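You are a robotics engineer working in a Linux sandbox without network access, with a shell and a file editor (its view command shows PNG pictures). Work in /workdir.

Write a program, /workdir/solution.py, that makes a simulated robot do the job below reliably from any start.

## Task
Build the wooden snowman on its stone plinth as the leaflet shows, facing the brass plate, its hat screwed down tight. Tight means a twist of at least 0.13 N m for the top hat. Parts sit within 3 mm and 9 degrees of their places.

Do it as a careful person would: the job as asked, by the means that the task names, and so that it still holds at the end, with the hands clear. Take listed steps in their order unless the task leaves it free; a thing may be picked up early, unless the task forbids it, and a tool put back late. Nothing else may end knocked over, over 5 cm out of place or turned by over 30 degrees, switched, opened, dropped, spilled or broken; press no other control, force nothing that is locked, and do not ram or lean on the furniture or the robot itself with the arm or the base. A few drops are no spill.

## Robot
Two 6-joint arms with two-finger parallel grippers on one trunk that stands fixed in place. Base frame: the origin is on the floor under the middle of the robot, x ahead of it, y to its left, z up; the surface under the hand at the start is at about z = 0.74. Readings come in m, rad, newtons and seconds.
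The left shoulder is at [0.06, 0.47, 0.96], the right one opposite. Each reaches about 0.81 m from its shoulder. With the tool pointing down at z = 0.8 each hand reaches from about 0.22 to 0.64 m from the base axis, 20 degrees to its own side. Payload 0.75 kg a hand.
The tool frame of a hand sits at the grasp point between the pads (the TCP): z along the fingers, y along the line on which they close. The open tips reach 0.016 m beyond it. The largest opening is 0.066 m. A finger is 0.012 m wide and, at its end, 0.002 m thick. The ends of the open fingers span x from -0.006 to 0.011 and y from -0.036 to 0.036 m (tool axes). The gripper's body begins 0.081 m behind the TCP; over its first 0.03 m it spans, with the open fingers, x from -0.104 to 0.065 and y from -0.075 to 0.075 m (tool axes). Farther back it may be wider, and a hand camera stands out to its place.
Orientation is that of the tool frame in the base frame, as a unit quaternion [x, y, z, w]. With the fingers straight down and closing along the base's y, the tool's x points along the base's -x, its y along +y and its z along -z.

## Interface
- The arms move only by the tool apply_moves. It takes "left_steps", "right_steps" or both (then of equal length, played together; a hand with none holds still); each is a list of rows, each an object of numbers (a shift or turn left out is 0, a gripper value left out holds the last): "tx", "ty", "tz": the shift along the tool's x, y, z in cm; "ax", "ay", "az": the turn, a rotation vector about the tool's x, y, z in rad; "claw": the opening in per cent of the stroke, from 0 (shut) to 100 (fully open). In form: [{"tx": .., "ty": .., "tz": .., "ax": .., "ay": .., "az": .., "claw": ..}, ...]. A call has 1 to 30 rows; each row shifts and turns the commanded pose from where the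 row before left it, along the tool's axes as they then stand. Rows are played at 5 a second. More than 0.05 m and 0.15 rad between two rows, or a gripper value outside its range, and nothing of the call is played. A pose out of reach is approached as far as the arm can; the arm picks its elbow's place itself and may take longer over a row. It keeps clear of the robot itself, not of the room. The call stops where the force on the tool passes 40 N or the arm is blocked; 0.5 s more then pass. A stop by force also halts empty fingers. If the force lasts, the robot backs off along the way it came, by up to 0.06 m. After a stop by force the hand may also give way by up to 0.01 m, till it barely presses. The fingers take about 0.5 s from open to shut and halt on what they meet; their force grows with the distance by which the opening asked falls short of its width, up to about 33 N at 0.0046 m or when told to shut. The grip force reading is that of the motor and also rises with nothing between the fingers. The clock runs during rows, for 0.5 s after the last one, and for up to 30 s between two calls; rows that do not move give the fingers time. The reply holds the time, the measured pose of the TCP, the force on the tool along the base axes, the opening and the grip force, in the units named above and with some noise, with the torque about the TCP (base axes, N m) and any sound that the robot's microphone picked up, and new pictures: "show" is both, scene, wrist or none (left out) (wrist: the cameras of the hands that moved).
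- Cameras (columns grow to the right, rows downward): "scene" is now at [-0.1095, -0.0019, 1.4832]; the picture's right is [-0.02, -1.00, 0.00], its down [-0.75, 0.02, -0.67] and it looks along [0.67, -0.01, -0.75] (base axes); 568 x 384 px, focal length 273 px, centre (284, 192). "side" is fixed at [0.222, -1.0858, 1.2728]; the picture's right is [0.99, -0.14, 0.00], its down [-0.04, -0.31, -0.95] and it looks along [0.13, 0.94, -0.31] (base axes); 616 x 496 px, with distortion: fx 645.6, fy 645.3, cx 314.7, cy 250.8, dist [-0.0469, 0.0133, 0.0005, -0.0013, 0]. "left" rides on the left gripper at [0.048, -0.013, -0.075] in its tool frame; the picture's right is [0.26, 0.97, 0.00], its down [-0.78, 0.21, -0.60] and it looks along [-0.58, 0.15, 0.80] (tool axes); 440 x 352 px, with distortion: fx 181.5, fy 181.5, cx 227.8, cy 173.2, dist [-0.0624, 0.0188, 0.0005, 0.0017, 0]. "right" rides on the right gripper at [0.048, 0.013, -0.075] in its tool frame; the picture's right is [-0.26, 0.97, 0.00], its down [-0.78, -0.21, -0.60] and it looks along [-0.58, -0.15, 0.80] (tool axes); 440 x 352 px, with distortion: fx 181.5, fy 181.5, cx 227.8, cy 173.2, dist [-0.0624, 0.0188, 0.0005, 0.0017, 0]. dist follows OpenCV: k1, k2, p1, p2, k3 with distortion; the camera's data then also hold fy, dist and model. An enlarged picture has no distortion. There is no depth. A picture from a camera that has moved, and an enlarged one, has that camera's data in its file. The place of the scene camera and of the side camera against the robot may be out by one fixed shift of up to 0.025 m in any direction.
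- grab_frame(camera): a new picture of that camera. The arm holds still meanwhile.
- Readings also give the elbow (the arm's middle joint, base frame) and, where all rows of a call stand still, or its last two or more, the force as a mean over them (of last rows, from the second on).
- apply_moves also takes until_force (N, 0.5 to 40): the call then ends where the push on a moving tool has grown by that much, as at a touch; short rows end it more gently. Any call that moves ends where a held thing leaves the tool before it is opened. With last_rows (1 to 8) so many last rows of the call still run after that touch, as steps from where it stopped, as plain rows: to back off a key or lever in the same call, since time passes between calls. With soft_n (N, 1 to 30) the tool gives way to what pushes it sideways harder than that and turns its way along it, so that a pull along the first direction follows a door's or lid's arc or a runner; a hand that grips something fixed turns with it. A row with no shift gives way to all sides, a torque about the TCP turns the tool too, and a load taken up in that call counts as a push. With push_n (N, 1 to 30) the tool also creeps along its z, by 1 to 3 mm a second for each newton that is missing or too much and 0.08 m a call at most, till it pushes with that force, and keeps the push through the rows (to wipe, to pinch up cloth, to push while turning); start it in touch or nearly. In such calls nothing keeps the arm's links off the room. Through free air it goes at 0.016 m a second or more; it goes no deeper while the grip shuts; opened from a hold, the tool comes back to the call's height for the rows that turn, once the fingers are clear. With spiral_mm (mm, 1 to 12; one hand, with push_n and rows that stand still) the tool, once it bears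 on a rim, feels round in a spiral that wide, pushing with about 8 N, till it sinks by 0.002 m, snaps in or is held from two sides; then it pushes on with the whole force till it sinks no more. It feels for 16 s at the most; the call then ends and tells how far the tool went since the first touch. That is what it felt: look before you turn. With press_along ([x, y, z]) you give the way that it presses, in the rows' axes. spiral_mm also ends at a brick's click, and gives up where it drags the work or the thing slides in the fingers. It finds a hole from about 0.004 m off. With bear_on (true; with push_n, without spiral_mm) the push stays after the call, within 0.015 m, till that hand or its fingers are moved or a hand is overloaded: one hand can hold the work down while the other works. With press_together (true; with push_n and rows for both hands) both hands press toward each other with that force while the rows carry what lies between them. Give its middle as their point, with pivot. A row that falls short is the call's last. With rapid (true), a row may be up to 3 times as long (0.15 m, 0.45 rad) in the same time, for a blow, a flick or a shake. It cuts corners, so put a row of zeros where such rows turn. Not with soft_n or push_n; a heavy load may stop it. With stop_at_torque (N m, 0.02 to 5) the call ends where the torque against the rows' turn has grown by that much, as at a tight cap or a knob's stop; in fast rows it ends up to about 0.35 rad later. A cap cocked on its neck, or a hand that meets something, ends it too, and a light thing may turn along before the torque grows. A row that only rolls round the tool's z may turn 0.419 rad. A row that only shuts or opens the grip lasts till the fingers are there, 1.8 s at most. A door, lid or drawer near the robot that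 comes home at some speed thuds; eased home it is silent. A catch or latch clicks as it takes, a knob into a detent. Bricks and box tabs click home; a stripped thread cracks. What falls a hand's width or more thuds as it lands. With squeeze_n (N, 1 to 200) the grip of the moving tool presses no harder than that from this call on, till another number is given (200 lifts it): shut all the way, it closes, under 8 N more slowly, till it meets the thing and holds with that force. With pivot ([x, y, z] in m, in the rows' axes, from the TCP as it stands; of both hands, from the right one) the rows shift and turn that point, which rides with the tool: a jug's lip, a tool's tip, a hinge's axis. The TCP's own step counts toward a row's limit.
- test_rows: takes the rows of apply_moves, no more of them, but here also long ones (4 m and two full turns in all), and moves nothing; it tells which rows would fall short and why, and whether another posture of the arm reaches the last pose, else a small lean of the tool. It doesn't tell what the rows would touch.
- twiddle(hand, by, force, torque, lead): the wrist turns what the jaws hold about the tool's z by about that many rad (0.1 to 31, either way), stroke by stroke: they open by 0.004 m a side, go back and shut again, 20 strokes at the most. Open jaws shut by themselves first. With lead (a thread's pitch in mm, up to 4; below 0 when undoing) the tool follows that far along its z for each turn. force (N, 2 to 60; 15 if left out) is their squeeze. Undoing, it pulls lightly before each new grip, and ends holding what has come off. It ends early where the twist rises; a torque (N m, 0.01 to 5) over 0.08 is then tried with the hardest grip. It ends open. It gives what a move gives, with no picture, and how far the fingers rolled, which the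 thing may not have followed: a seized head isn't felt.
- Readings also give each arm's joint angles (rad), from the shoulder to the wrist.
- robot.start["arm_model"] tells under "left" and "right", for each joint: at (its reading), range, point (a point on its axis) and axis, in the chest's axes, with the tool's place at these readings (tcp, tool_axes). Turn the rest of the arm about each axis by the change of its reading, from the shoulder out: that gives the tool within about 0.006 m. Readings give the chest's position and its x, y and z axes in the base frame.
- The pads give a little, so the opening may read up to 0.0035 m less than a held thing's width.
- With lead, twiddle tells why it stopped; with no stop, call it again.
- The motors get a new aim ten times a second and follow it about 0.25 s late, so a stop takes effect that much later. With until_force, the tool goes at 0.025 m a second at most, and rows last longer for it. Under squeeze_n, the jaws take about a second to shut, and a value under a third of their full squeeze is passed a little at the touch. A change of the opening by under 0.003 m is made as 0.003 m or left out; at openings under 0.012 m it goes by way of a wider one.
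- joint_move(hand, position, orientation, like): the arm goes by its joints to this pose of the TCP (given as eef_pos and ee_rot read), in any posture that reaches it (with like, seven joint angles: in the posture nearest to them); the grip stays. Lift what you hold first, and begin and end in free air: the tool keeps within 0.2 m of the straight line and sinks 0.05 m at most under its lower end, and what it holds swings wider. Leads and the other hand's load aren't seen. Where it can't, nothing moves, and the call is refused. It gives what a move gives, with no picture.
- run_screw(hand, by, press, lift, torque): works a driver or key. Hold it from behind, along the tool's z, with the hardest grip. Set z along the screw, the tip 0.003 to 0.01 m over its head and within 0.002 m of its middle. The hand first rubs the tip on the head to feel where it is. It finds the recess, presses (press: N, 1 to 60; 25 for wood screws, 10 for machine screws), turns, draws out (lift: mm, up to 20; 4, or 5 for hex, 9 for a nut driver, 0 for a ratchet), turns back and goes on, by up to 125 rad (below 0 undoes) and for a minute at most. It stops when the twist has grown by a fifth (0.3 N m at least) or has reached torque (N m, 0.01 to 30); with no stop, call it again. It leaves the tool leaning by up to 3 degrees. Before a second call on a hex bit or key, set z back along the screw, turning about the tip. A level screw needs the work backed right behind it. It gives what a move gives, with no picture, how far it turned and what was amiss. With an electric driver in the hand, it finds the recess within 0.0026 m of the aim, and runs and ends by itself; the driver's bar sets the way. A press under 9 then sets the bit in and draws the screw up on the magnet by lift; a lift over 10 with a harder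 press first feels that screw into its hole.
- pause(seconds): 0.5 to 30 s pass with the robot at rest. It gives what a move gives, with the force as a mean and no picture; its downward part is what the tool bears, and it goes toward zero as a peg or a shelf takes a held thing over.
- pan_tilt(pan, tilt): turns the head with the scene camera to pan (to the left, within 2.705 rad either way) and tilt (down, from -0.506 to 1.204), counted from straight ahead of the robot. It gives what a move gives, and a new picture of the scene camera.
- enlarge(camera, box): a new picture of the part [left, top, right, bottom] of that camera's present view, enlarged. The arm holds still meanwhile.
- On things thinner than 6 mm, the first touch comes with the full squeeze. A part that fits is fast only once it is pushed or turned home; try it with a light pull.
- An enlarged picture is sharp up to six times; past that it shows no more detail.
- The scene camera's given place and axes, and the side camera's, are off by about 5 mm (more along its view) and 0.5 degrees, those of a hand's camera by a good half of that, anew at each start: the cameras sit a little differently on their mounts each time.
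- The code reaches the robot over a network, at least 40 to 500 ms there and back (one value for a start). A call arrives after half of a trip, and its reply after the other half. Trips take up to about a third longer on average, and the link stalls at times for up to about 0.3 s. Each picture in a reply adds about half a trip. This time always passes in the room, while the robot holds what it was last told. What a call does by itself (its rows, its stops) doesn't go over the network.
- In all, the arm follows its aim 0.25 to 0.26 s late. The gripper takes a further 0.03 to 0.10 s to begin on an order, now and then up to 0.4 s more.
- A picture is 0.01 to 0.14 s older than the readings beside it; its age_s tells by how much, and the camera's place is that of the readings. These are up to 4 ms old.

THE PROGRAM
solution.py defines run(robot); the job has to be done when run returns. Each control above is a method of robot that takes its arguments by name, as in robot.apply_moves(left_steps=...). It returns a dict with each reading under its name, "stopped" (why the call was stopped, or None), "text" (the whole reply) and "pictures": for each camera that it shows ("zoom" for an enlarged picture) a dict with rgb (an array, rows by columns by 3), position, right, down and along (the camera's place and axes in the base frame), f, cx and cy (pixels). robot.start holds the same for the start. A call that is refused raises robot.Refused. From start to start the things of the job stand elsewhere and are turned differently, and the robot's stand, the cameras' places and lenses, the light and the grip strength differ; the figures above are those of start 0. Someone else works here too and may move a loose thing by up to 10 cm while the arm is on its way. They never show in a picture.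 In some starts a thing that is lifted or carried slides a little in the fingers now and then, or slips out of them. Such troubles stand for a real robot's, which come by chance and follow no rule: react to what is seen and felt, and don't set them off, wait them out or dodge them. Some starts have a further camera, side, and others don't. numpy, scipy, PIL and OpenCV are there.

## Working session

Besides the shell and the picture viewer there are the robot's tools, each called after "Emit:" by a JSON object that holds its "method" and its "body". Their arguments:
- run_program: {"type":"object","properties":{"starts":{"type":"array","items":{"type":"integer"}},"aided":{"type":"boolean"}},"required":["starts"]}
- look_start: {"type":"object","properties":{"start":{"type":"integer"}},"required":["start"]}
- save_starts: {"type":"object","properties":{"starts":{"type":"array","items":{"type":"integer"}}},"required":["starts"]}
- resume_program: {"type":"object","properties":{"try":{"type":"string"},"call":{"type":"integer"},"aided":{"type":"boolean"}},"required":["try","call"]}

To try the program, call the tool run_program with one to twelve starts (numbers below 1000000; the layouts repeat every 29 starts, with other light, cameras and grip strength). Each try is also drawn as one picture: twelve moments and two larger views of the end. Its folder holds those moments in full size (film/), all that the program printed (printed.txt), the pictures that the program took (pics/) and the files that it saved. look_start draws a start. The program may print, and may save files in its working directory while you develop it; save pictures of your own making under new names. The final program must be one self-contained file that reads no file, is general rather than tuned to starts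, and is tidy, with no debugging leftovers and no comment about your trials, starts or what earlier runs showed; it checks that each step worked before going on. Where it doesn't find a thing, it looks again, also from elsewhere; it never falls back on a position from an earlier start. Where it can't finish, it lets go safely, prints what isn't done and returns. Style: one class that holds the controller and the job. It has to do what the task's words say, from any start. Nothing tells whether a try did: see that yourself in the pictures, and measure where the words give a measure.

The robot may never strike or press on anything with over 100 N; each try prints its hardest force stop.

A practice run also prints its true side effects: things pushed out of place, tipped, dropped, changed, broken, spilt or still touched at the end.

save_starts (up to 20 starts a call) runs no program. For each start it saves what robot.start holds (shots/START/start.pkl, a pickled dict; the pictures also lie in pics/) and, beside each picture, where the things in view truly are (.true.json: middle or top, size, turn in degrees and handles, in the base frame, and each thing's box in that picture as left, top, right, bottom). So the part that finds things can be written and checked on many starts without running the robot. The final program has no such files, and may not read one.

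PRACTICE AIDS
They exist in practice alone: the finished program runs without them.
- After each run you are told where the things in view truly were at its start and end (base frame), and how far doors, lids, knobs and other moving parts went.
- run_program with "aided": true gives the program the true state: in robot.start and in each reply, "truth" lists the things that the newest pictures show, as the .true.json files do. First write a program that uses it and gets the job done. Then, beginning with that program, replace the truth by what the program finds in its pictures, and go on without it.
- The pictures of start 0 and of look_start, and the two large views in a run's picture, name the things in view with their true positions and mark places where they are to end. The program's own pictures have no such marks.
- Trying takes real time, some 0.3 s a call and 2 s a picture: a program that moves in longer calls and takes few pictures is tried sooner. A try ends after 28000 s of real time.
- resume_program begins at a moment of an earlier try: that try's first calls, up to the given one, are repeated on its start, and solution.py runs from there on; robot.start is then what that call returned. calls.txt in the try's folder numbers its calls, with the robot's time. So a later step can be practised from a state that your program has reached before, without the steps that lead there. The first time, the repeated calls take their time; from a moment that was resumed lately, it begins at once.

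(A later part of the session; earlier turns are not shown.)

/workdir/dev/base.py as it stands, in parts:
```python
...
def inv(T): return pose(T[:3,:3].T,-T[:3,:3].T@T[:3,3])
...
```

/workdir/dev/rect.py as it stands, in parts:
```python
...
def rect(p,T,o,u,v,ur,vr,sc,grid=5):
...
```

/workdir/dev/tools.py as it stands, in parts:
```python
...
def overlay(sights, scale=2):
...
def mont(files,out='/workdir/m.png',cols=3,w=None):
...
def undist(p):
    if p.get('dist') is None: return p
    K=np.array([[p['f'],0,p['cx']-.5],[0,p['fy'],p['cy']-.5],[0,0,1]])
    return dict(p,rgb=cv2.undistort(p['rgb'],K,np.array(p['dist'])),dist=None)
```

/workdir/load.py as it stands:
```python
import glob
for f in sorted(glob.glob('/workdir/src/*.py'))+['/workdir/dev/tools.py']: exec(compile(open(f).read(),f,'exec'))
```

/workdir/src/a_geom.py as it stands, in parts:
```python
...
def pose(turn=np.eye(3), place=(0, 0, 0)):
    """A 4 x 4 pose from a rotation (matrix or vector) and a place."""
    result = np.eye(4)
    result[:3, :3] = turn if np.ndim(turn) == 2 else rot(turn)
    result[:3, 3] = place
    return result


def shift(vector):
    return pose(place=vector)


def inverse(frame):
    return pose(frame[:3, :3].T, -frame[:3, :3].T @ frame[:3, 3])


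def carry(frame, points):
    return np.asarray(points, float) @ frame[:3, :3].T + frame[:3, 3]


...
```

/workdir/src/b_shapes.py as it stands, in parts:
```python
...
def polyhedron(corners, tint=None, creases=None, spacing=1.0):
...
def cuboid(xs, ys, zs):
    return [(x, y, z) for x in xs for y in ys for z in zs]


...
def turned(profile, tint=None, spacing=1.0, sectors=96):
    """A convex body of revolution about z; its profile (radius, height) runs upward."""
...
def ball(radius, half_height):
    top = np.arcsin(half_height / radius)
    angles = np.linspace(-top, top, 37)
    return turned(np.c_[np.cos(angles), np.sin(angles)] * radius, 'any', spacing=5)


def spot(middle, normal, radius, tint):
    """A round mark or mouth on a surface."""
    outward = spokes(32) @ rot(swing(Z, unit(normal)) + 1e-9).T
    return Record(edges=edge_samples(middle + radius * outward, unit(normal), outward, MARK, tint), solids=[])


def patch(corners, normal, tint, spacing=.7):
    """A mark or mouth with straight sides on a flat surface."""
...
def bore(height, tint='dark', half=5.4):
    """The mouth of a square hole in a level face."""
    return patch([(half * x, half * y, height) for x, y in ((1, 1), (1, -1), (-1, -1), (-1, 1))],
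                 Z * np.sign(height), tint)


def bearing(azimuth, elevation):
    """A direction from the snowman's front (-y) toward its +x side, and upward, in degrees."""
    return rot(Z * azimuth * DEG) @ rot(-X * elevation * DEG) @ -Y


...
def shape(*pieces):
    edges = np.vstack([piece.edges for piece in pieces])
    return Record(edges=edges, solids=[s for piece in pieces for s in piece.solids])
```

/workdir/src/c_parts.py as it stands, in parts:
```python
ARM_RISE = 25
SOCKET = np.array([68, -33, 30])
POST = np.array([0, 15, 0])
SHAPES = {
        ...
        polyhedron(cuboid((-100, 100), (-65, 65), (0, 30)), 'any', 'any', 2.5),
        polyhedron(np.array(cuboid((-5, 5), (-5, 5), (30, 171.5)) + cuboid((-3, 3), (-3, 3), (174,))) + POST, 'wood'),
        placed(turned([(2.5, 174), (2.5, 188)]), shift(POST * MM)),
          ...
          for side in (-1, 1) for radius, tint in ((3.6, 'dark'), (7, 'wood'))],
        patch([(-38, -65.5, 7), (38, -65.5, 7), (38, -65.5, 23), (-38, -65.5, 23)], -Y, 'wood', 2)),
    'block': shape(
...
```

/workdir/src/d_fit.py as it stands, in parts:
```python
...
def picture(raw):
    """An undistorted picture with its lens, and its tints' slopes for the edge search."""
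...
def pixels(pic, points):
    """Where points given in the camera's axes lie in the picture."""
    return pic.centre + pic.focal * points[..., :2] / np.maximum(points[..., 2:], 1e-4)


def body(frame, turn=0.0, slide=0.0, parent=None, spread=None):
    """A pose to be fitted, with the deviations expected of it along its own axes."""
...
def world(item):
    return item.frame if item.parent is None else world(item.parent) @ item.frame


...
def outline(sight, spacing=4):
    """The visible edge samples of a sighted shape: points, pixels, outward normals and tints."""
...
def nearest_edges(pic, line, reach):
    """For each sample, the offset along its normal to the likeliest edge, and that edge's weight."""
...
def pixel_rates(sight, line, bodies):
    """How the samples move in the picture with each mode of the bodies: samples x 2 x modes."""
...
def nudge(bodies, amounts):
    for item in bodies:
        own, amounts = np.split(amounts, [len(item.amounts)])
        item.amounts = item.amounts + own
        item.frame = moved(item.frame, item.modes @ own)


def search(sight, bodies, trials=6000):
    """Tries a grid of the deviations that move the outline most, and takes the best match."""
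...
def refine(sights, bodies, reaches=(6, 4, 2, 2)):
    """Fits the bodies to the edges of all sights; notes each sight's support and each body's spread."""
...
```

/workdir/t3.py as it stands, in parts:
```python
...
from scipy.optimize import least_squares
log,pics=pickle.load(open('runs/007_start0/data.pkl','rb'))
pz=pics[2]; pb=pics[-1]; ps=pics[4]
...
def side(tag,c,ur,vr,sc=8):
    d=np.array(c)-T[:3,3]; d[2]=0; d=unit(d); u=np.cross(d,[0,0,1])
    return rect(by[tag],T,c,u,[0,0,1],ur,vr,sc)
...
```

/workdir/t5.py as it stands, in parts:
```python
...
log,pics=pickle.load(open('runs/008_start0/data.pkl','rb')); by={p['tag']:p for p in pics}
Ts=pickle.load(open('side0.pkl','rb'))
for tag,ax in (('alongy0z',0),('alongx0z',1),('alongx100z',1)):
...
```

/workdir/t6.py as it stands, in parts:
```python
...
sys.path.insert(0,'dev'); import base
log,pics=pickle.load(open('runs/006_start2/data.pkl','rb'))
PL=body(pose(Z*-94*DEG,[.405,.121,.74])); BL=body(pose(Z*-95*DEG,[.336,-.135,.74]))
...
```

View /workdir/m.png

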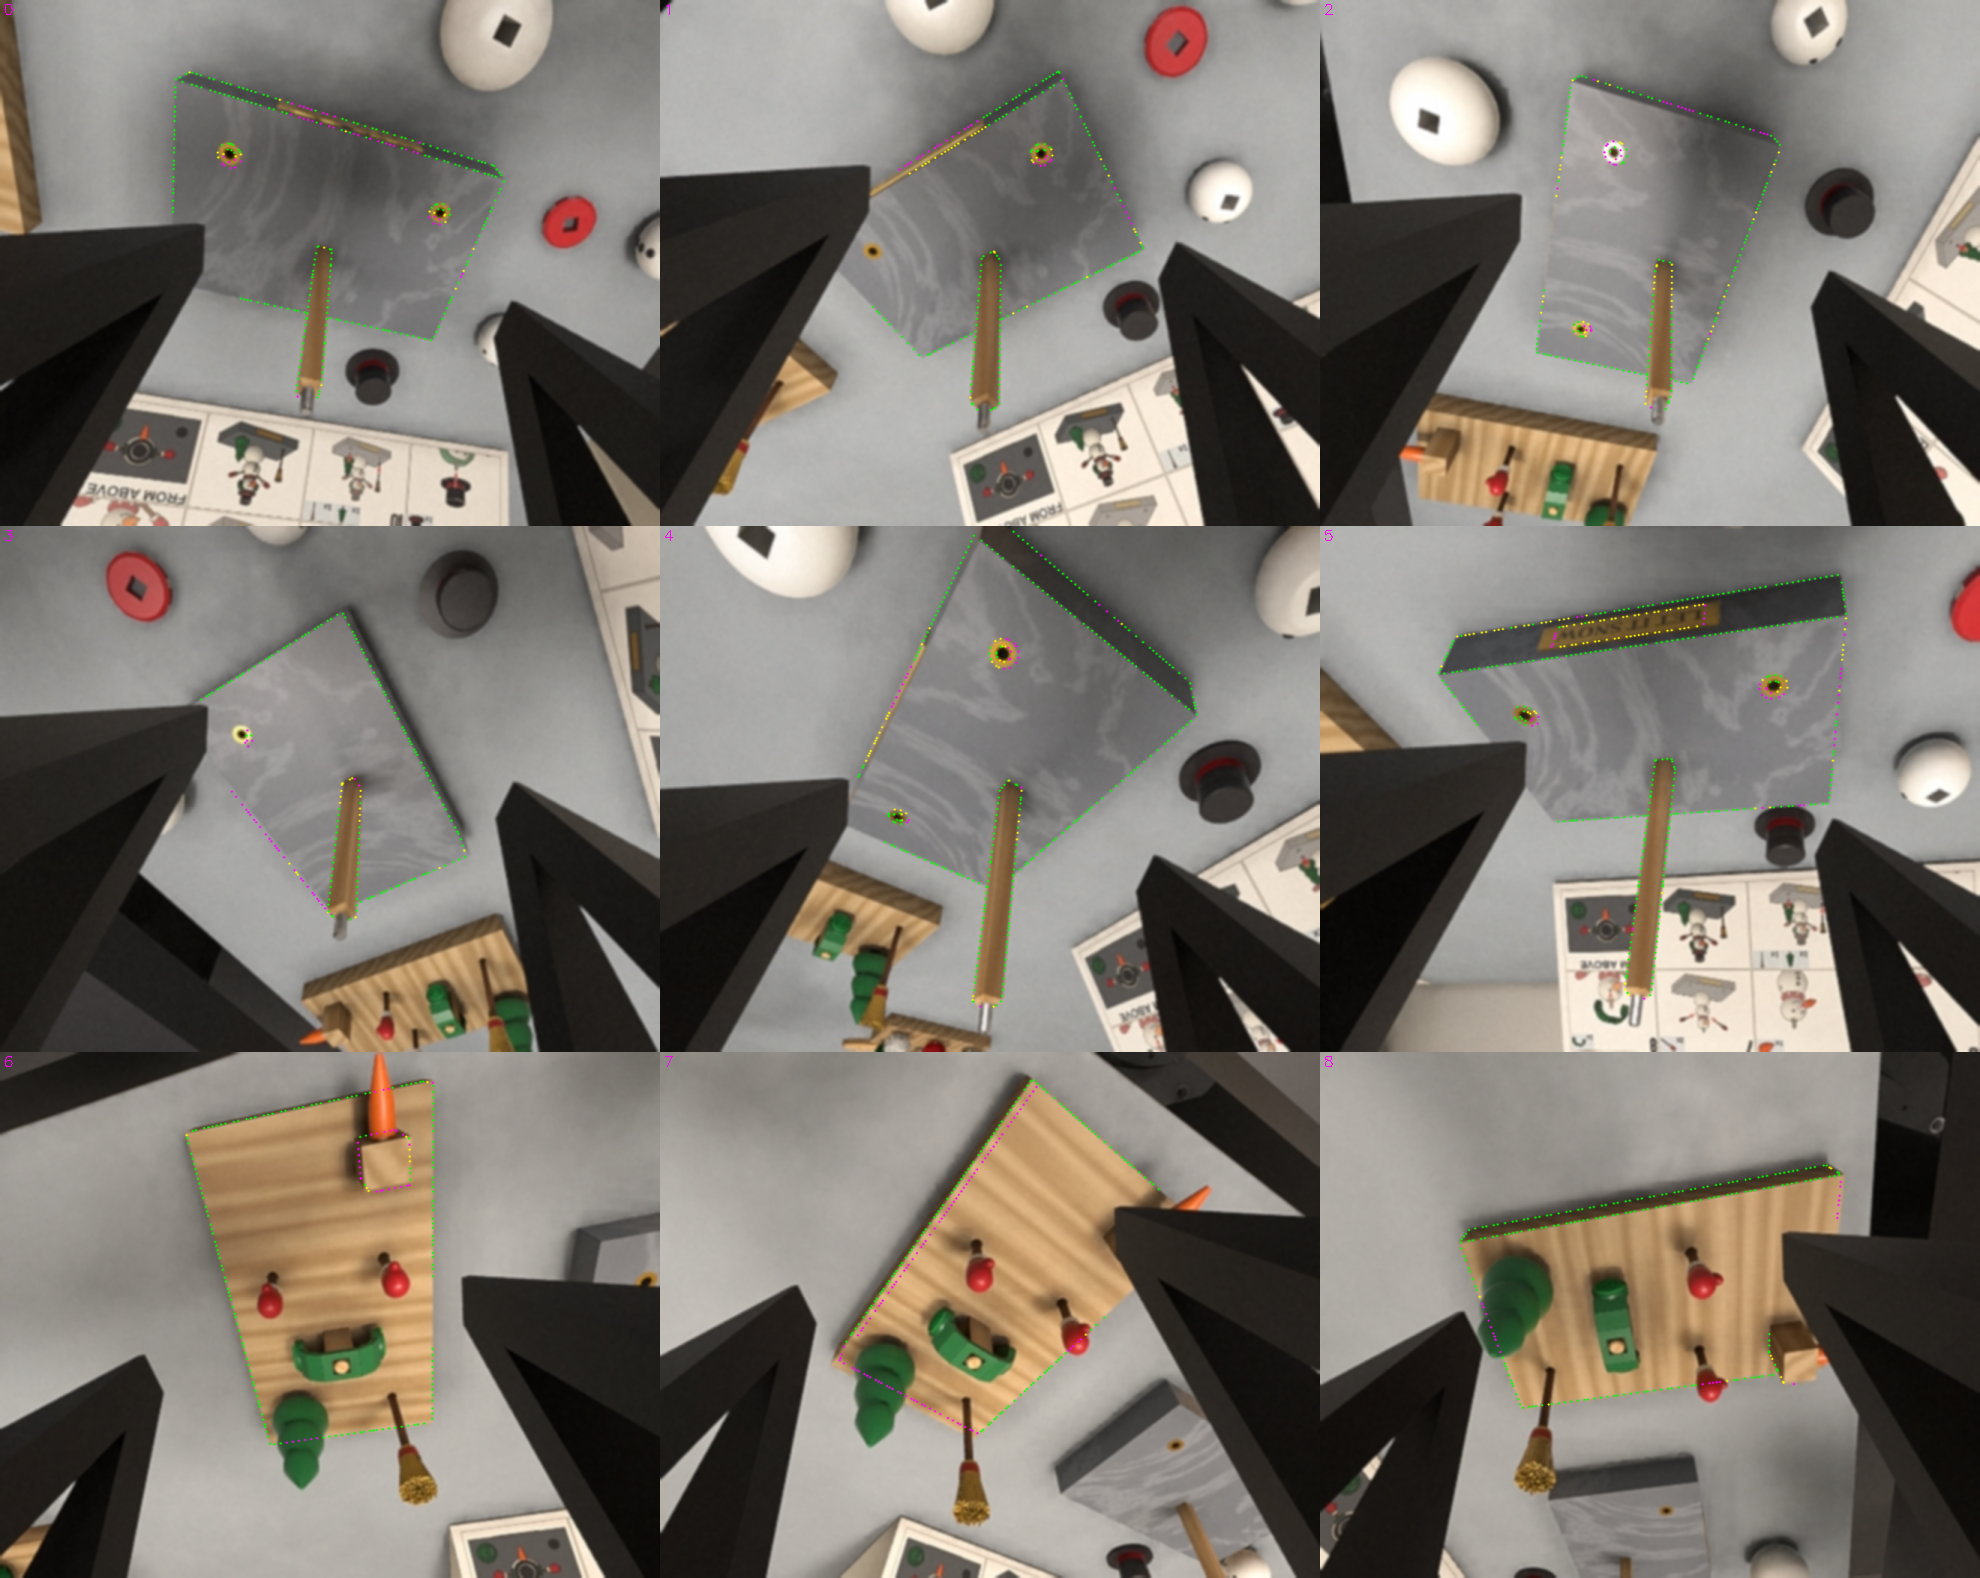

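```bash
cd /workdir; cat >> dev/tools.py <<'E'
def dimfit(build, params, sights, bodies, step=0.3, sweeps=3, scale=0.7):
    """params: dict name->mm; build(params)->shape for sights flagged .dim"""
    def cost(pp):
        sh=build(Record(**pp)); c=0
        for s in sights:
            if not getattr(s,'dim',True): continue
            s.shape=sh; l=outline(s,1.5)
            if len(l.points)<3: continue
            off,w=nearest_edges(s.pic,l,4); k=max(scale,s.pic.focal*0.25e-3/np.linalg.norm(world(s.camera)[:3,3]-world(s.body)[:3,3]))
            c+=np.sum(w*(1-1/(1+(off/k)**2)))/max(np.sum(w),1e-6)
        return c
    for sw in range(sweeps):
        cost(params); refine(sights,bodies,(4,2,2))
        for k in params:
            ds=np.arange(-3,4)*step*(1 if sw<sweeps-1 else .5)
            cs=np.array([cost(dict(params,**{k:params[k]+d})) for d in ds]); i=int(cs.argmin()); d=ds[i]
            if 0<i<6: d+= (ds[1]-ds[0])*.5*(cs[i-1]-cs[i+1])/max(cs[i-1]+cs[i+1]-2*cs[i],1e-9)
            params[k]=round(float(params[k]+d),2)
        print(round(cost(params),3),params)
    return params
def fingers0(w):
    P=[(x,y,z) for x,y0,y1,z in [(-6,0,2,16),(6,0,2,16),(-22,4,22,-36),(22,4,22,-36),(30,5,27,-45),(30,5,27,-55),(-27,5,27,-57),(-20,6,27,-80),(20,6,27,-80)] for y in (y0,y1)]
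    return shape(*[polyhedron((np.array(P)+[0,w*500,0])*[1,s,1]) for s in (1,-1)])
def readpose(r,h): return pose(Rotation.from_quat(r[h+'_ee_rot']).as_matrix(),r[h+'_eef_pos'])
E
cat > t7.py <<'E'
exec(open('load.py').read())
log,pics=pickle.load(open('runs/006_start2/data.pkl','rb'))
PL=body(pose(Z*-94*DEG,[.405,.121,.74])); sights=[];bodies=[]
for p in pics:
    if p['tag']!='plinthz': continue
    h=p['cam']; pic=picture(p); H=readpose(p['r'],h); mount=inverse(H)@pic.told
    hand=body(H,2.5*DEG,5*MM); cam=body(mount,parent=hand)
    s=Record(pic=pic,camera=cam,body=PL,shape=SHAPES['plinth'],screens=[(hand,fingers0(.066),3*MM)])
    search(s,[hand]); refine([s],[hand],(12,8,6,4,2,2)); sights.append(s); bodies.append(hand)
log,pics=pickle.load(open('runs/007_start0/data.pkl','rb'))
P0=body(pose(Z*61*DEG,[.437,.054,.74])); side=body(pickle.load(open('side0.pkl','rb')),DEG,.02); sc=body(picture(pics[4]).told,DEG,.02)
ss=[Record(pic=picture(pics[i]),camera=side,body=P0,shape=SHAPES['plinth'],screens=[]) for i in (2,3,10,15)]
refine(ss,[side],(8,6,4,2)); s=Record(pic=picture(pics[4]),camera=sc,body=P0,shape=SHAPES['plinth'],screens=[]); search(s,[sc]); refine([s],[sc],(8,6,4,2))
sights+=ss+[s]; bodies+=[side,sc]
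def build(d):
    POST=np.array([0,d.py,0]);w=d.pw
    return shape(polyhedron(cuboid((-100, 100), (-d.W, d.W), (0, d.H)), 'any', 'any', 2.5),
        polyhedron(np.array(cuboid((-w, w), (-w, w), (d.H, d.t1)) + cuboid((-d.cw, d.cw), (-d.cw, d.cw), (d.t2,))) + POST, 'wood'),
        *[spot(np.array([d.sx*side,d.sy,d.H]), Z, radius, tint) for side in (-1, 1) for radius, tint in ((d.r1, 'dark'), (d.r2, 'wood'))],
        patch([(-d.bx, -d.W-.5, d.b0), (d.bx, -d.W-.5, d.b0), (d.bx, -d.W-.5, d.b1), (-d.bx, -d.W-.5, d.b1)], -Y, 'wood', 2))
dimfit(build,dict(W=65,H=30,py=15,pw=5,t1=171.5,t2=174,cw=3,sx=68,sy=-33,r1=3.6,r2=7,bx=45,b0=6,b1=24),sights,bodies,0.4,4)
mont([overlay([s],1) for s in ss+[s]]+[overlay([sights[5]],1)],cols=3)
pickle.dump(side.frame,open('side0.pkl','wb'))
E
time python3 t7.py
```

```text
3.699 {'W': 64.98, 'H': 29.77, 'py': 14.97, 'pw': 4.99, 't1': 170.79, 't2': 173.71, 'cw': 2.88, 'sx': 68.56, 'sy': -34.2, 'r1': 2.4, 'r2': 6.34, 'bx': 45.48, 'b0': 5.97, 'b1': 24.04}
3.222 {'W': 64.97, 'H': 29.66, 'py': 14.92, 'pw': 4.99, 't1': 170.33, 't2': 173.61, 'cw': 2.7, 'sx': 68.34, 'sy': -33.8, 'r1': 2.67, 'r2': 6.29, 'bx': 45.44, 'b0': 5.91, 'b1': 23.93}
3.32 {'W': 64.95, 'H': 29.45, 'py': 14.88, 'pw': 4.98, 't1': 170.12, 't2': 173.29, 'cw': 2.9, 'sx': 68.37, 'sy': -33.73, 'r1': 2.66, 'r2': 6.3, 'bx': 45.4, 'b0': 5.83, 'b1': 23.81}
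3.221 {'W': 64.94, 'H': 29.33, 'py': 14.8, 'pw': 5.01, 't1': 169.52, 't2': 172.86, 'cw': 3.08, 'sx': 68.38, 'sy': -33.7, 'r1': 2.68, 'r2': 6.31, 'bx': 45.35, 'b0': 5.7, 'b1': 23.66}
real	0m12.092s
user	0m13.335s
sys	0m0.358s
```

View /workdir/m.png

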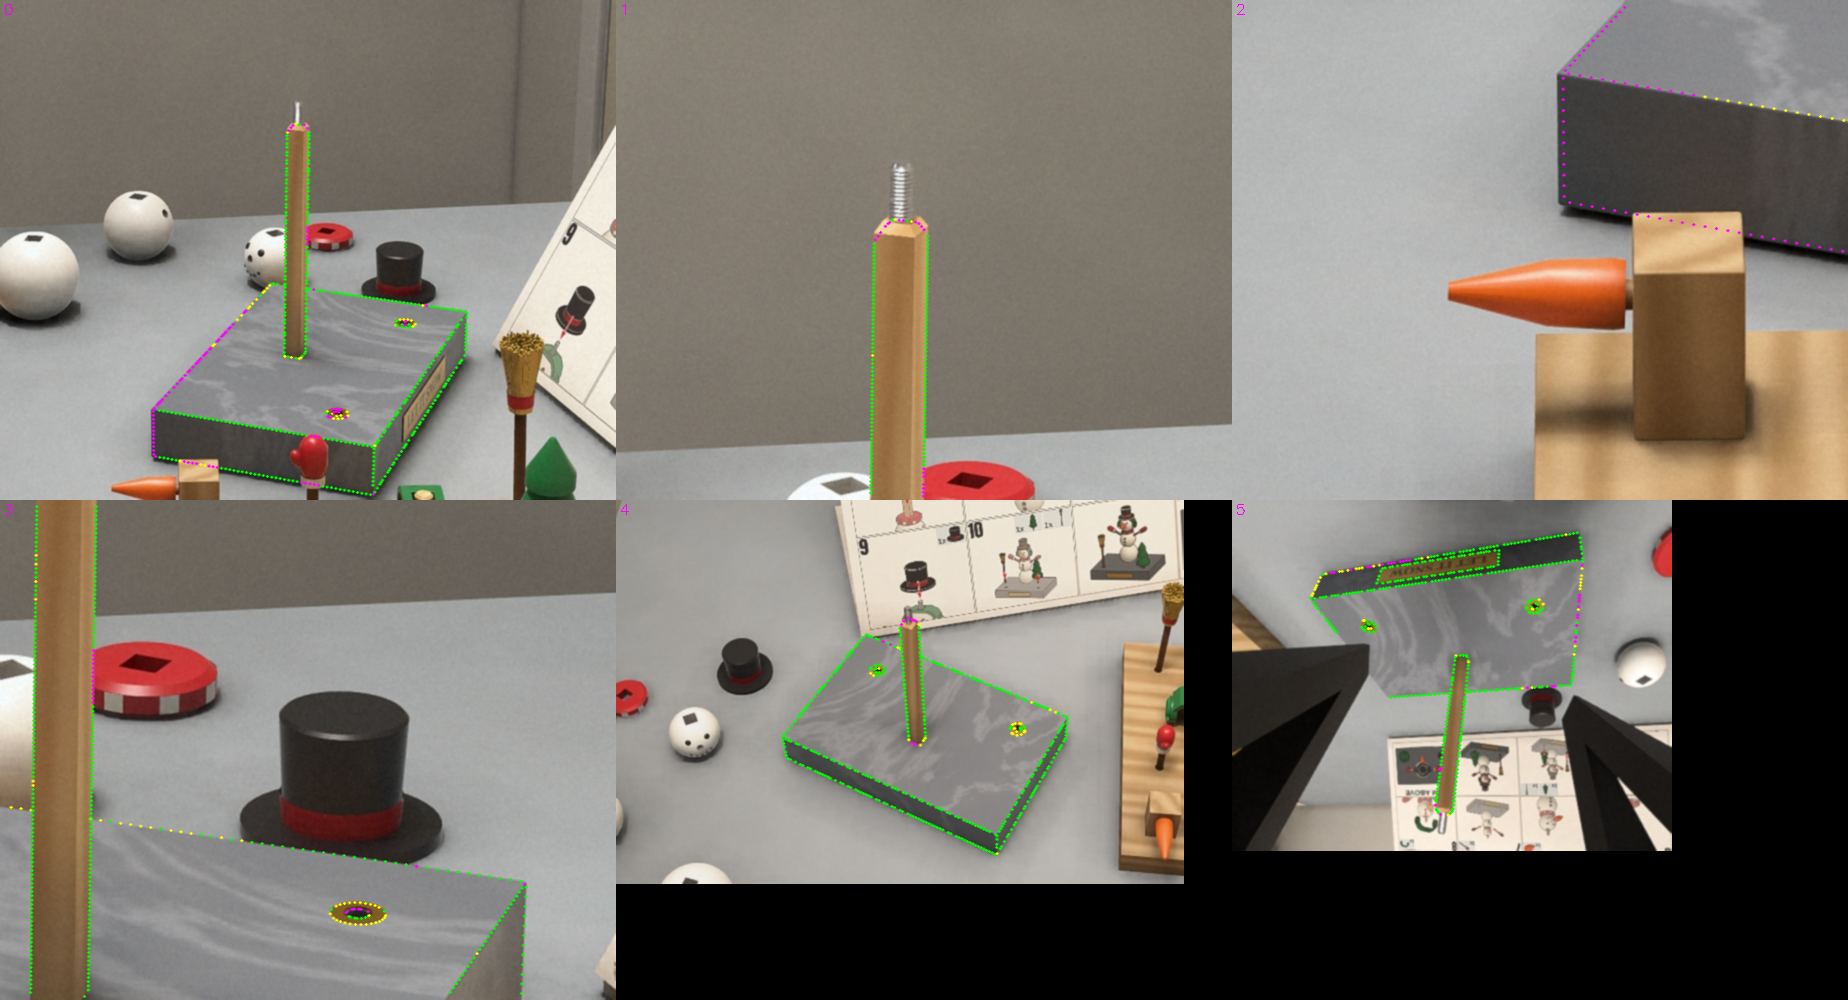

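```bash
cd /workdir; cat >> dev/tools.py <<'E'
def dimfit(build, params, sights, bodies, reaches=(8,8,6,6,4,4,3,3), prior=2.0, quiet=False):
    from scipy.spatial import cKDTree
    keys=list(params); p0=np.array([params[k] for k in keys],float); p=p0+1e-3*np.arange(len(keys))/len(keys)
    mk=lambda v: build(Record(**dict(zip(keys,v))))
    for reach in reaches:
        sh=mk(p); alt=[]
        for i in range(len(keys)):
            q=p.copy(); q[i]+=1e-4; alt.append(mk(q))
        A=[];b=[];W=[];S=[]; trees={}
        for s in sights:
            dim=getattr(s,'dim',True); nm=getattr(s,'name',None)
            pick=lambda x:(x[nm] if isinstance(x,dict) else x)
            if dim: s.shape=pick(sh)
            l=outline(s,3)
            if len(l.points)<3: continue
            off,w=nearest_edges(s.pic,l,reach); J=(l.normals[:,None]@pixel_rates(s,l,bodies))[:,0]; D=np.zeros((len(off),len(keys)))
            rel=inverse(world(s.camera))@world(s.body)
            if dim:
              for i,a in enumerate(alt):
                E=pick(a).edges[:,:3]
                if (nm,i) not in trees: trees[nm,i]=cKDTree(E)
                d,j=trees[nm,i].query(l.points); D[:,i]=np.where(d<1e-6,((pixels(s.pic,carry(rel,E[j]))-l.places)*l.normals).sum(1)/1e-4,0)
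            k=max(1,s.pic.focal*0.25e-3/np.linalg.norm(rel[:3,3]))
            A.append(np.c_[J,D*prior]/k);b.append(off/k);W.append(w)
        A=np.vstack(A);b=np.concatenate(b);W=np.concatenate(W); x0=np.concatenate([i.amounts for i in bodies]+[(p-p0)/prior]); st=np.zeros(len(x0))
        for sc in np.geomspace(reach,max(.6,reach/4),6):
            t=W/(1+((b-A@st)/sc)**2)**2; I=A.T@(A*t[:,None])+np.eye(len(x0)); st=np.linalg.solve(I,A.T@(t*b)-x0)
        nudge(bodies,st[:-len(keys)]); p=p+st[-len(keys):]*prior
    sd=np.sqrt(np.diag(np.linalg.inv(I)))[-len(keys):]*prior
    print(' '.join(f'{k}={v:.2f}({e:.2f})' for k,v,e in zip(keys,p,sd)))
    return dict(zip(keys,p))
E
sed -i 's/,sights,bodies,0.4,4)/,sights,bodies)/; s/dimfit(build,dict(W=65,H=30/dimfit(build,dict(W=65,B=0.5,H=30/; s/(-d.W, d.W), (0, d.H))/(-d.W, d.W), (d.B, d.H))/; s/W=65,B=0.5,H=30,/W=65,B=0.5,/; s/d\.H/30/g' t7.py; time python3 t7.py
```

```text
W=64.86(0.06) B=0.36(0.09) py=14.06(0.05) pw=4.99(0.03) t1=171.50(2.00) t2=171.49(0.18) cw=5.02(0.02) sx=68.20(0.08) sy=-33.83(0.08) r1=2.80(0.09) r2=6.23(0.06) bx=45.28(0.33) b0=6.12(0.26) b1=24.10(0.24)
real	0m2.346s
user	0m3.844s
sys	0m0.335s
```

View /workdir/m.png

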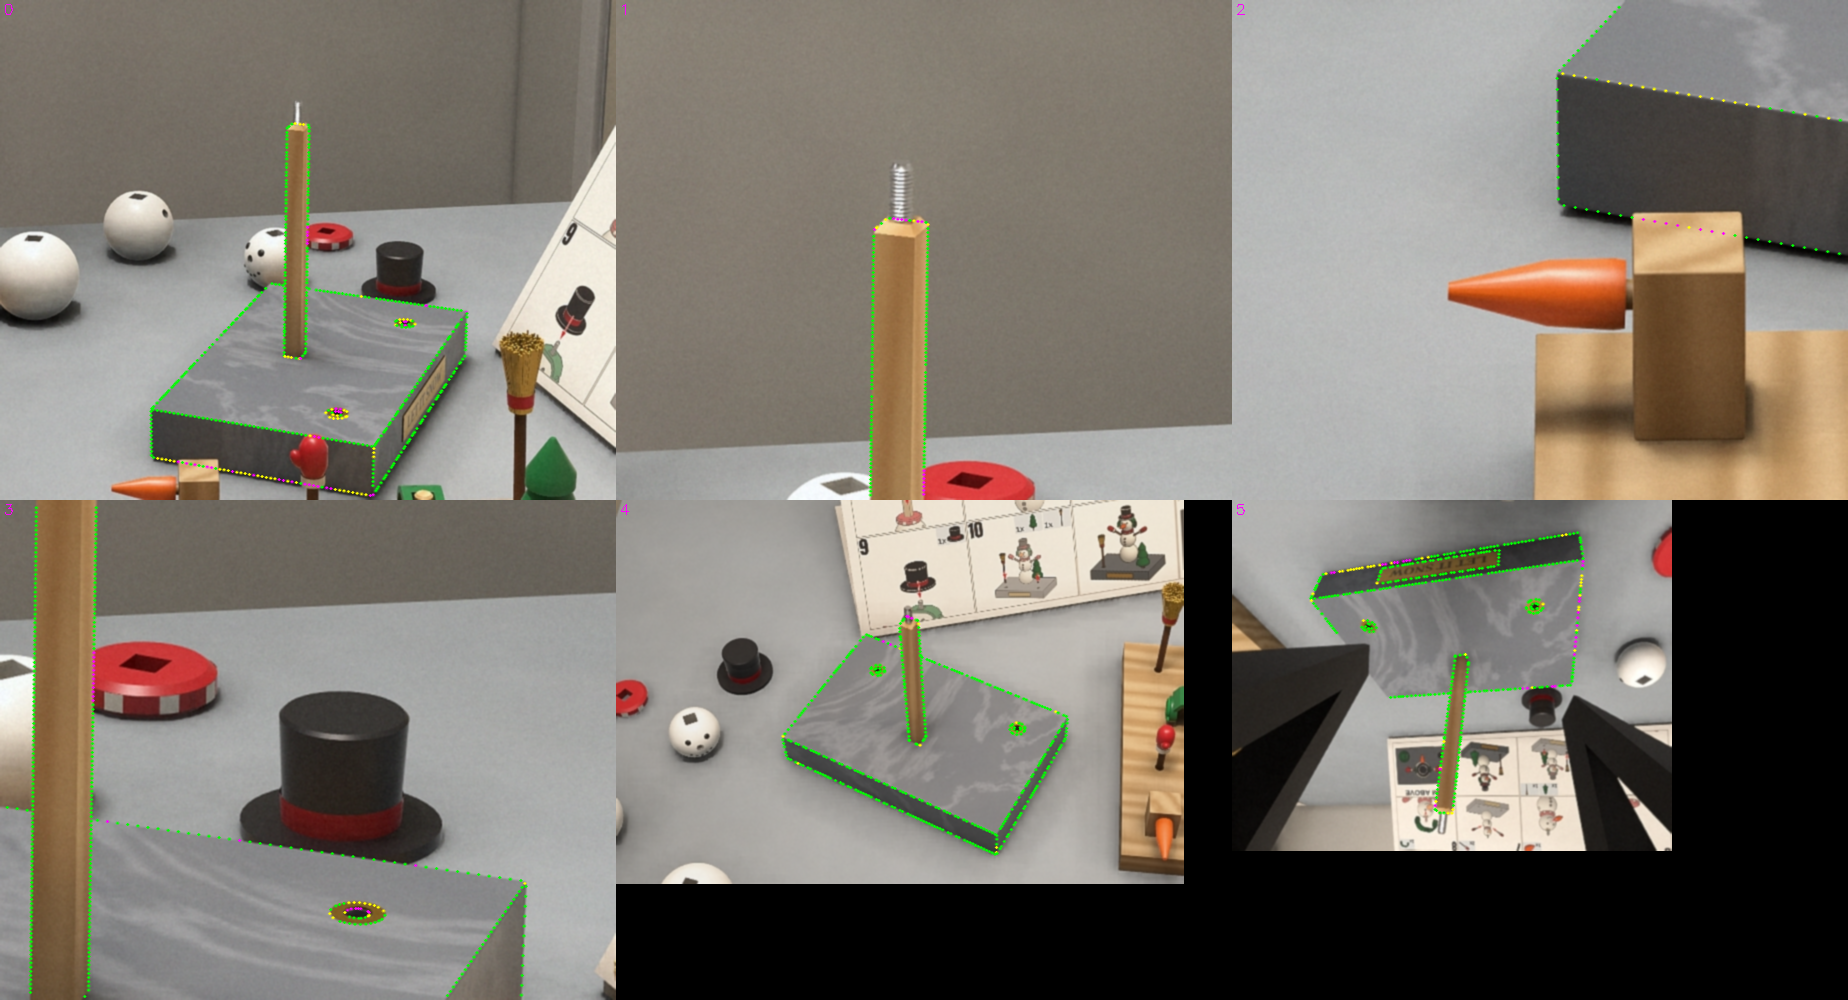

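```bash
cd /workdir; sed -i 's/SOCKET = np.array(\[68, -33, 30\])/SOCKET = np.array([68, -34, 30])/; s/POST = np.array(\[0, 15, 0\])/POST = np.array([0, 14, 0])/; s/(30, 171.5)/(30, 171)/; s/((3.6, .dark.), (7, .wood.))/((3, "dark"), (6.3, "wood"))/; s/(-38, -65.5, 7), (38, -65.5, 7), (38, -65.5, 23), (-38, -65.5, 23)/(-45, -65.5, 6), (45, -65.5, 6), (45, -65.5, 24), (-45, -65.5, 24)/' src/c_parts.py
cat > t8.py <<'E'
exec(open('load.py').read())
log,pics=pickle.load(open('runs/007_start0/data.pkl','rb')); by={p['tag']:picture(p) for p in pics if p['tag']}
side=body(pickle.load(open('side0.pkl','rb')))
def parts(d):
    ear=[]
    return {'block':shape(polyhedron(cuboid((-65, 65), (-110, 110), (0, d.H)), 'wood', 'any', 2.5), polyhedron(cuboid((-35-d.hw, -35+d.hw), (d.h0, d.h1), (d.H, d.hz)), 'any','any')),
    'arm': shape(turned([(2.2, 0), (d.ar, 1), (d.ar, d.a1)], 'dark'), turned([(d.cr, d.a1), (d.cr, d.a2)],'any'),
        turned([(d.m0, d.a2), (d.mr, d.a3), (d.mr, d.a4), (d.m1, d.a5), (d.m2, 64)], 'red')),
    'nose': shape(turned([(2, 0), (d.nr, 1), (d.nr, d.n0)], 'dark'),turned([(d.n1, d.n0), (d.n2, d.n0+2), (d.n3, d.n4), (d.n5, 42)], 'red')),
    'broom': shape(turned([(2.2, 0), (d.br, 1), (d.br, d.b0)], 'dark'),turned([(d.b1, d.b0), (d.b2, 93), (d.b3, 119)], 'wood')),
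    'tree': shape(turned([(2.2, 0), (3, 1), (3, 15)], 'dark'), turned([(6, 15), (6, 23)], 'dark'),
        turned([(d.r0, d.z0), (d.r1, d.z1), (d.r1, d.z2), (d.r2, d.z3)], 'green'),
        turned([(d.r3, d.z3), (d.r4, d.z4), (d.r4, d.z5), (d.r5, d.z6)], 'green'),
        turned([(d.r6, d.z6), (d.r7, d.z7), (d.r7, d.z8), (d.r8, 99)], 'green'))}
P=dict(H=24,hw=10,h0=-93,h1=-73,hz=60,ar=3,a1=36.5,cr=5.8,a2=41.5,m0=5,mr=7.2,a3=47,a4=57,m1=5.5,a5=62,m2=2.5,nr=2.7,n0=10,n1=6.2,n2=6.5,n3=5.8,n4=24,n5=1.7,br=3,b0=83,b1=6,b2=6.6,b3=10.5,
 r0=18,z0=22,r1=21,z1=25,z2=33,r2=14,z3=47,r3=14.3,r4=16.3,z4=50,z5=58,r5=10.5,z6=71,r6=10.6,r7=11.7,z7=74,z8=81,r8=1.2)
SH=parts(Record(**P))
NOSE=rot(X*90*DEG)
def home(B):
    return {'armA':('arm',body(shift([-.035,-.025,.012]),[.02,.02,0],[.001,.001,0],B)),'armB':('arm',body(shift([.035,-.025,.012]),[.02,.02,0],[.001,.001,0],B)),
     'nose':('nose',body(pose(NOSE,[-.035,-.083,.048]),[.03,.03,0],[.001,.001,.001],B)),'broom':('broom',body(shift([-.035,.08,.006]),[.03,.03,0],[.001,.001,0],B)),'tree':('tree',body(shift([.035,.08,.009]),[.02,.02,0],[.001,.001,0],B))}
sights=[];bodies=[];groups=[]
def add(pic,cam,B,hm,hand=None):
    al=[('block',B)]+list(hm.values()); g=[]
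    for n,b in al:
        scr=[(b2,SH[n2],1*MM) for n2,b2 in al if b2 is not b]+([(hand,fingers0(.066),3*MM)] if hand else [])
        g.append(Record(pic=pic,camera=cam,body=b,shape=SH[n],name=n,screens=scr))
    groups.append(g); sights.extend(g); return g
B0=body(pose(Z*-96*DEG,[.421,-.175,.74]),[0,0,.01],[.002,.002,0]); h0=home(B0); bodies+=[B0]+[b for _,b in h0.values()]
for t in ('trimmings block','carrot nose','mitten arm','toy broom','tall fir tree','earmuff band'): add(by[t],side,B0,h0)
refine(groups[0],[B0],(8,6,4,2))
log,p8=pickle.load(open('runs/008_start0/data.pkl','rb'))
log,p6=pickle.load(open('runs/006_start2/data.pkl','rb'))
B2=body(pose(Z*-95*DEG,[.336,-.135,.74])); h2=home(B2); bodies+=[b for _,b in h2.values()]
for p in [p for p in p6 if p['tag']=='blockz']+[undist(p) for p in p8 if p['tag']=='ear']:
    h=p['cam']; pic=picture(p); H=readpose(p['r'],h); mount=inverse(H)@pic.told
    hand=body(H,2.5*DEG,5*MM); cam=body(mount,parent=hand); bodies.append(hand)
    g=add(pic,cam,*((B2,h2) if p['tag']=='blockz' else (B0,h0)),hand); search(g[0],[hand]); refine(g,[hand],(12,8,6,4,2))
dimfit(parts,P,sights,bodies,prior=1.5)
for hm in (h0,h2):
    for k,(n,b) in hm.items(): print(k,b.frame[:3,3]/MM,b.frame[:3,2])
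mont([overlay(g,1) for g in groups[:5]]+[overlay(groups[10],1)],cols=3)
pickle.dump((B0.frame,hand.frame@mount),open('b0.pkl','wb'))
E
time python3 t8.py
```

```text
H=23.24(0.06) hw=11.88(0.07) h0=-92.03(0.06) h1=-72.04(0.05) hz=57.09(0.07) ar=2.95(0.02) a1=37.22(0.13) cr=5.97(0.04) a2=42.40(0.15) m0=5.19(0.09) mr=7.05(0.05) a3=47.07(0.29) a4=57.14(0.24) m1=4.96(0.10) a5=61.75(0.15) m2=0.67(0.44) nr=2.70(1.50) n0=10.06(1.22) n1=6.12(0.48) n2=6.40(0.11) n3=5.93(0.12) n4=24.01(0.62) n5=1.61(0.09) br=2.90(0.02) b0=82.94(0.15) b1=5.86(0.09) b2=6.47(0.15) b3=10.86(0.08) r0=16.98(1.29) z0=23.85(0.77) r1=20.77(0.05) z1=26.13(0.17) z2=33.43(0.26) r2=12.60(0.41) z3=48.42(0.72) r3=13.16(1.26) r4=16.19(0.05) z4=50.18(0.18) z5=57.33(0.27) r5=9.56(0.32) z6=73.04(0.71) r6=9.34(1.31) r7=11.62(0.05) z7=74.23(0.21) z8=81.04(0.22) r8=0.83(0.14)
armA [-35.0668 -25.0642  11.9995] [-0.      0.0015  1.    ]
armB [ 34.6342 -25.0016  11.9985] [ 0.0013 -0.0001  1.    ]
nose [-34.3927 -83.4243  46.8962] [-0.0133 -0.9996  0.0229]
broom [-34.693   79.9414   6.0011] [ 0.0026 -0.0326  0.9995]
tree [34.7687 80.1172  9.0004] [-0.0016 -0.0021  1.    ]
armA [-35.3827 -24.9711  11.9982] [ 0.0038 -0.0061  1.    ]
armB [ 34.8952 -25.0075  11.9979] [-0.0041 -0.0064  1.    ]
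nose [-35.3596 -83.2625  47.9789] [-0.0055 -1.      0.0009]
broom [-35.013   80.1236   5.9993] [ 0.0059 -0.034   0.9994]
tree [34.9173 80.429   8.9976] [-0.0036 -0.0036  1.    ]
real	0m14.461s
user	0m15.549s
sys	0m0.619s
```

View /workdir/m.png

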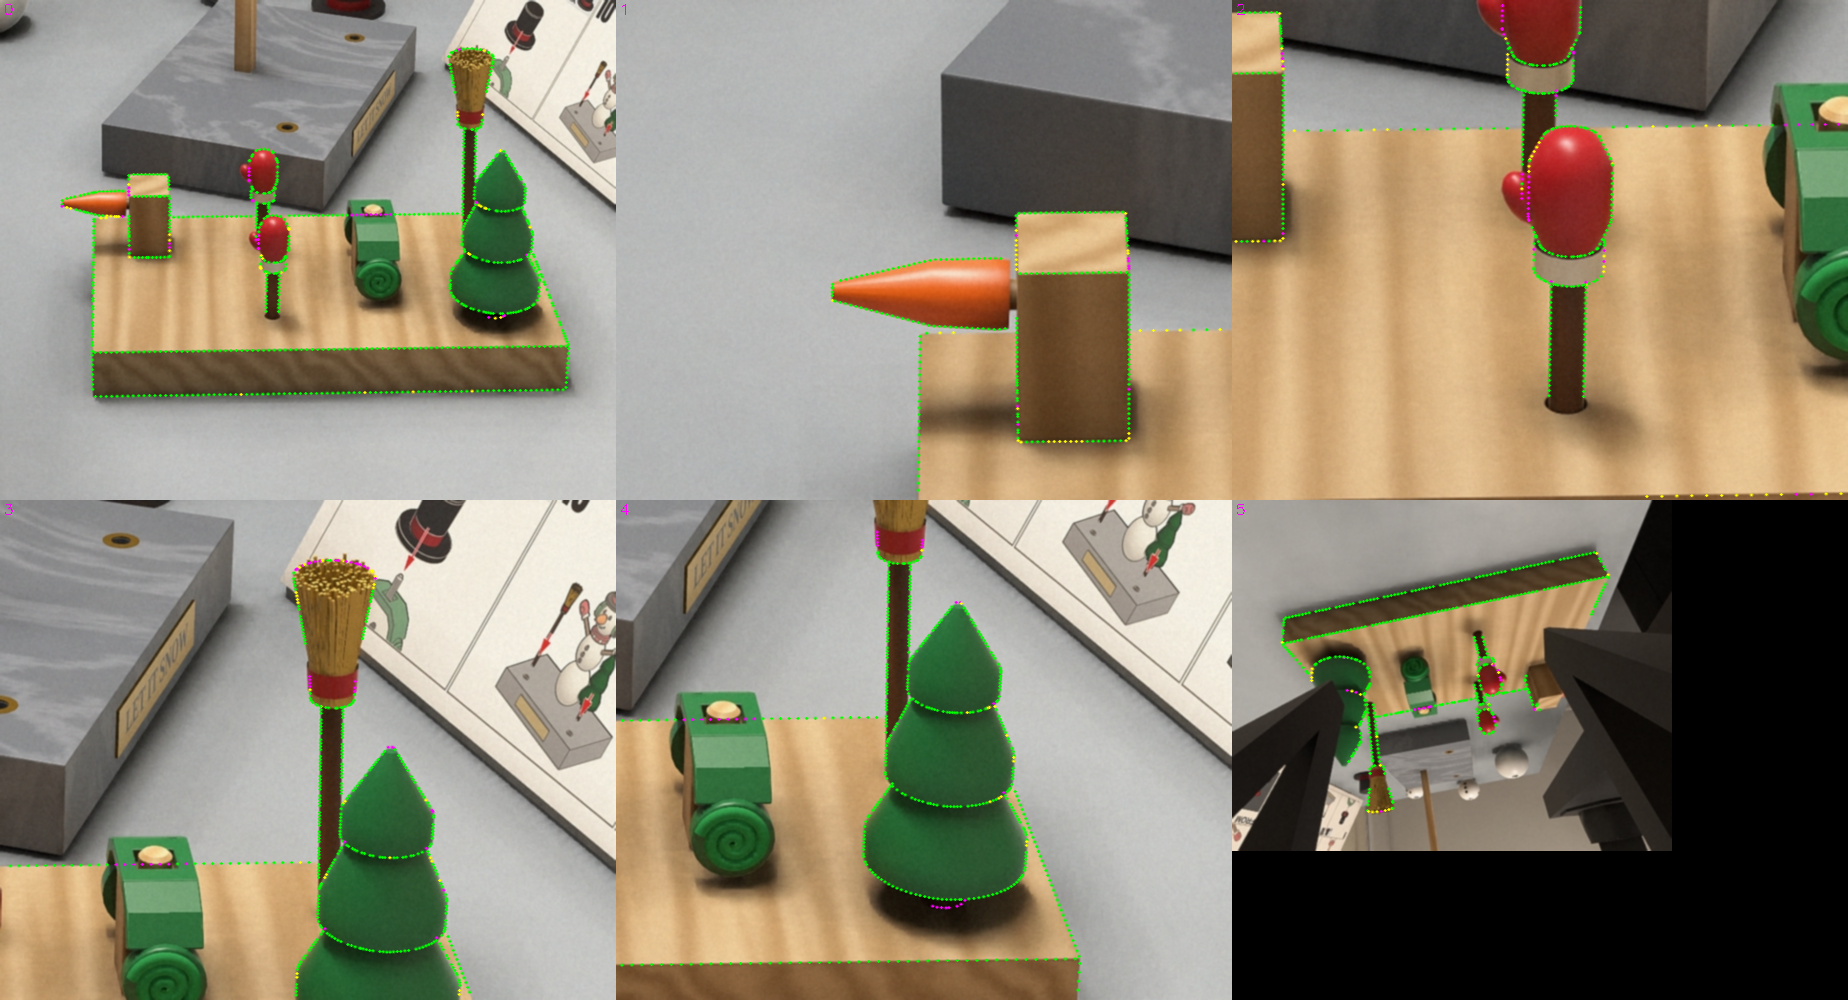

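```bash
cd /workdir; cat > t9.py <<'E'
exec(open('load.py').read())
log,pics=pickle.load(open('runs/007_start0/data.pkl','rb')); by={p['tag']:picture(p) for p in pics if p['tag']}
side=body(pickle.load(open('side0.pkl','rb')))
log,p8=pickle.load(open('runs/008_start0/data.pkl','rb'))
def parts(d):
    return {'large': shape(ball(d.R1, 26), bore(26,half=d.hb)),
    'buttoned': shape(ball(d.R2, 21.5), bore(21.5,half=d.hb),
        *[spot((d.R2-.25) * bearing(90 * s, d.rise), bearing(90 * s, d.rise), d.ah, 'dark') for s in (-1, 1)],
        *[spot((d.R2+d.bh) * bearing(0, rise), bearing(0, rise), d.br, 'dark') for rise in (d.e1, d.e2, d.e3)]),
    'head': shape(ball(d.R3, 18), bore(18,half=d.hb), spot((d.R3-.25) * bearing(0,d.ne), bearing(0,d.ne), d.nh, 'dark'),
        *[spot((d.R3+d.bh) * bearing(d.ea * s, d.ee), bearing(d.ea * s, d.ee), d.er, 'dark') for s in (-1, 1)]),
    'scarf': shape(turned([(d.s0, -4.5), (d.s1, -d.s2), (d.s1, d.s2), (d.s0, 4.5)], 'red'), bore(4.5, 'dark',d.hs)),
    'hat': shape(turned([(d.h0, 0), (d.h0, d.h1)], 'dark'), turned([(d.h2, d.h1), (d.h3, 31), (d.h3-1, 32)], 'dark'))}
P=dict(R1=29,R2=24.5,R3=21,hb=5.4,rise=27,ah=3.5,bh=.3,br=3.2,e1=24,e2=2,e3=-20,ne=0,nh=3.2,ea=24,ee=20,er=2.2,s0=17,s1=19,s2=2.8,hs=5.4,h0=25,h1=4,h2=15,h3=16)
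SH=parts(Record(**P)); sights=[];bodies=[]
tr={'large':('large snowball',[0.28,0.221,0.766],-107),'buttoned':('buttoned snowball',[0.358,0.317,0.7615],147),'head':('snowman head',[0.444,0.25,0.758],-66),'scarf':('scarf ring',[0.493,0.322,0.7445],54),'hat':('top hat',[0.523,0.221,0.74],0)}
PL=body(pose(Z*61*DEG,[.437,.054,.74]))
for n,(nm,c,yaw) in tr.items():
    b=body(pose(Z*yaw*DEG,c),[0,0,.01],[.002,.002,.001]); bodies.append(b)
    s=Record(pic=by[nm],camera=side,body=b,shape=SH[n],name=n,screens=[(PL,SHAPES['plinth'],MM)]); search(s,[b]); refine([s],[b],(10,6,4,2)); sights.append(s)
    for p in p8:
        if p['tag']==nm+'z':
            pic=picture(p); cam=body(pic.told); b=body(pose(Z*yaw*DEG,c),.05,.008); bodies.append(b)
            s=Record(pic=pic,camera=cam,body=b,shape=SH[n],name=n,screens=[]); search(s,[b]); refine([s],[b],(14,14,10,8,6,4,2)); sights.append(s)
dimfit(parts,P,sights,bodies,(12,12,10,8,8,6,4,4,3,3),prior=3)
ims=[overlay([s],1) for s in sights]
# earmuff views
sys.path.insert(0,'dev'); import rect as RR
B0,C=pickle.load(open('b0.pkl','rb')); pe=[p for p in p8 if p['tag']=='earz'][0]
ims.append(RR.rect(pe,C,carry(B0,[0,.015,0]),B0[:3,0],Z,(-35,35),(20,70),8))
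ims.append(RR.rect(pe,C,carry(B0,[0,.025,.060]),B0[:3,0],B0[:3,1],(-35,35),(-25,25),8))
pz=[p for p in pics if p['tag']=='earmuff band'][0]
ims.append(RR.rect(pz,side.frame,carry(B0,[.0275,.025,0]),B0[:3,1],Z,(-30,30),(20,80),8))
mont(ims,cols=4,w=500)
E
time python3 t9.py
```

```text
R1=28.99(0.04) R2=24.50(0.04) R3=20.93(0.06) hb=5.25(0.02) rise=30.03(0.19) ah=3.14(0.05) bh=-0.01(0.08) br=3.49(0.05) e1=22.86(0.31) e2=0.53(0.49) e3=-20.00(3.00) ne=9.55(0.32) nh=2.86(0.07) ea=25.34(0.20) ee=27.60(0.20) er=2.53(0.04) s0=16.34(0.16) s1=18.92(0.19) s2=2.49(0.26) hs=5.26(0.09) h0=24.92(0.09) h1=3.52(0.12) h2=14.32(0.11) h3=15.93(0.07)
real	0m7.700s
user	0m8.795s
sys	0m0.373s
```

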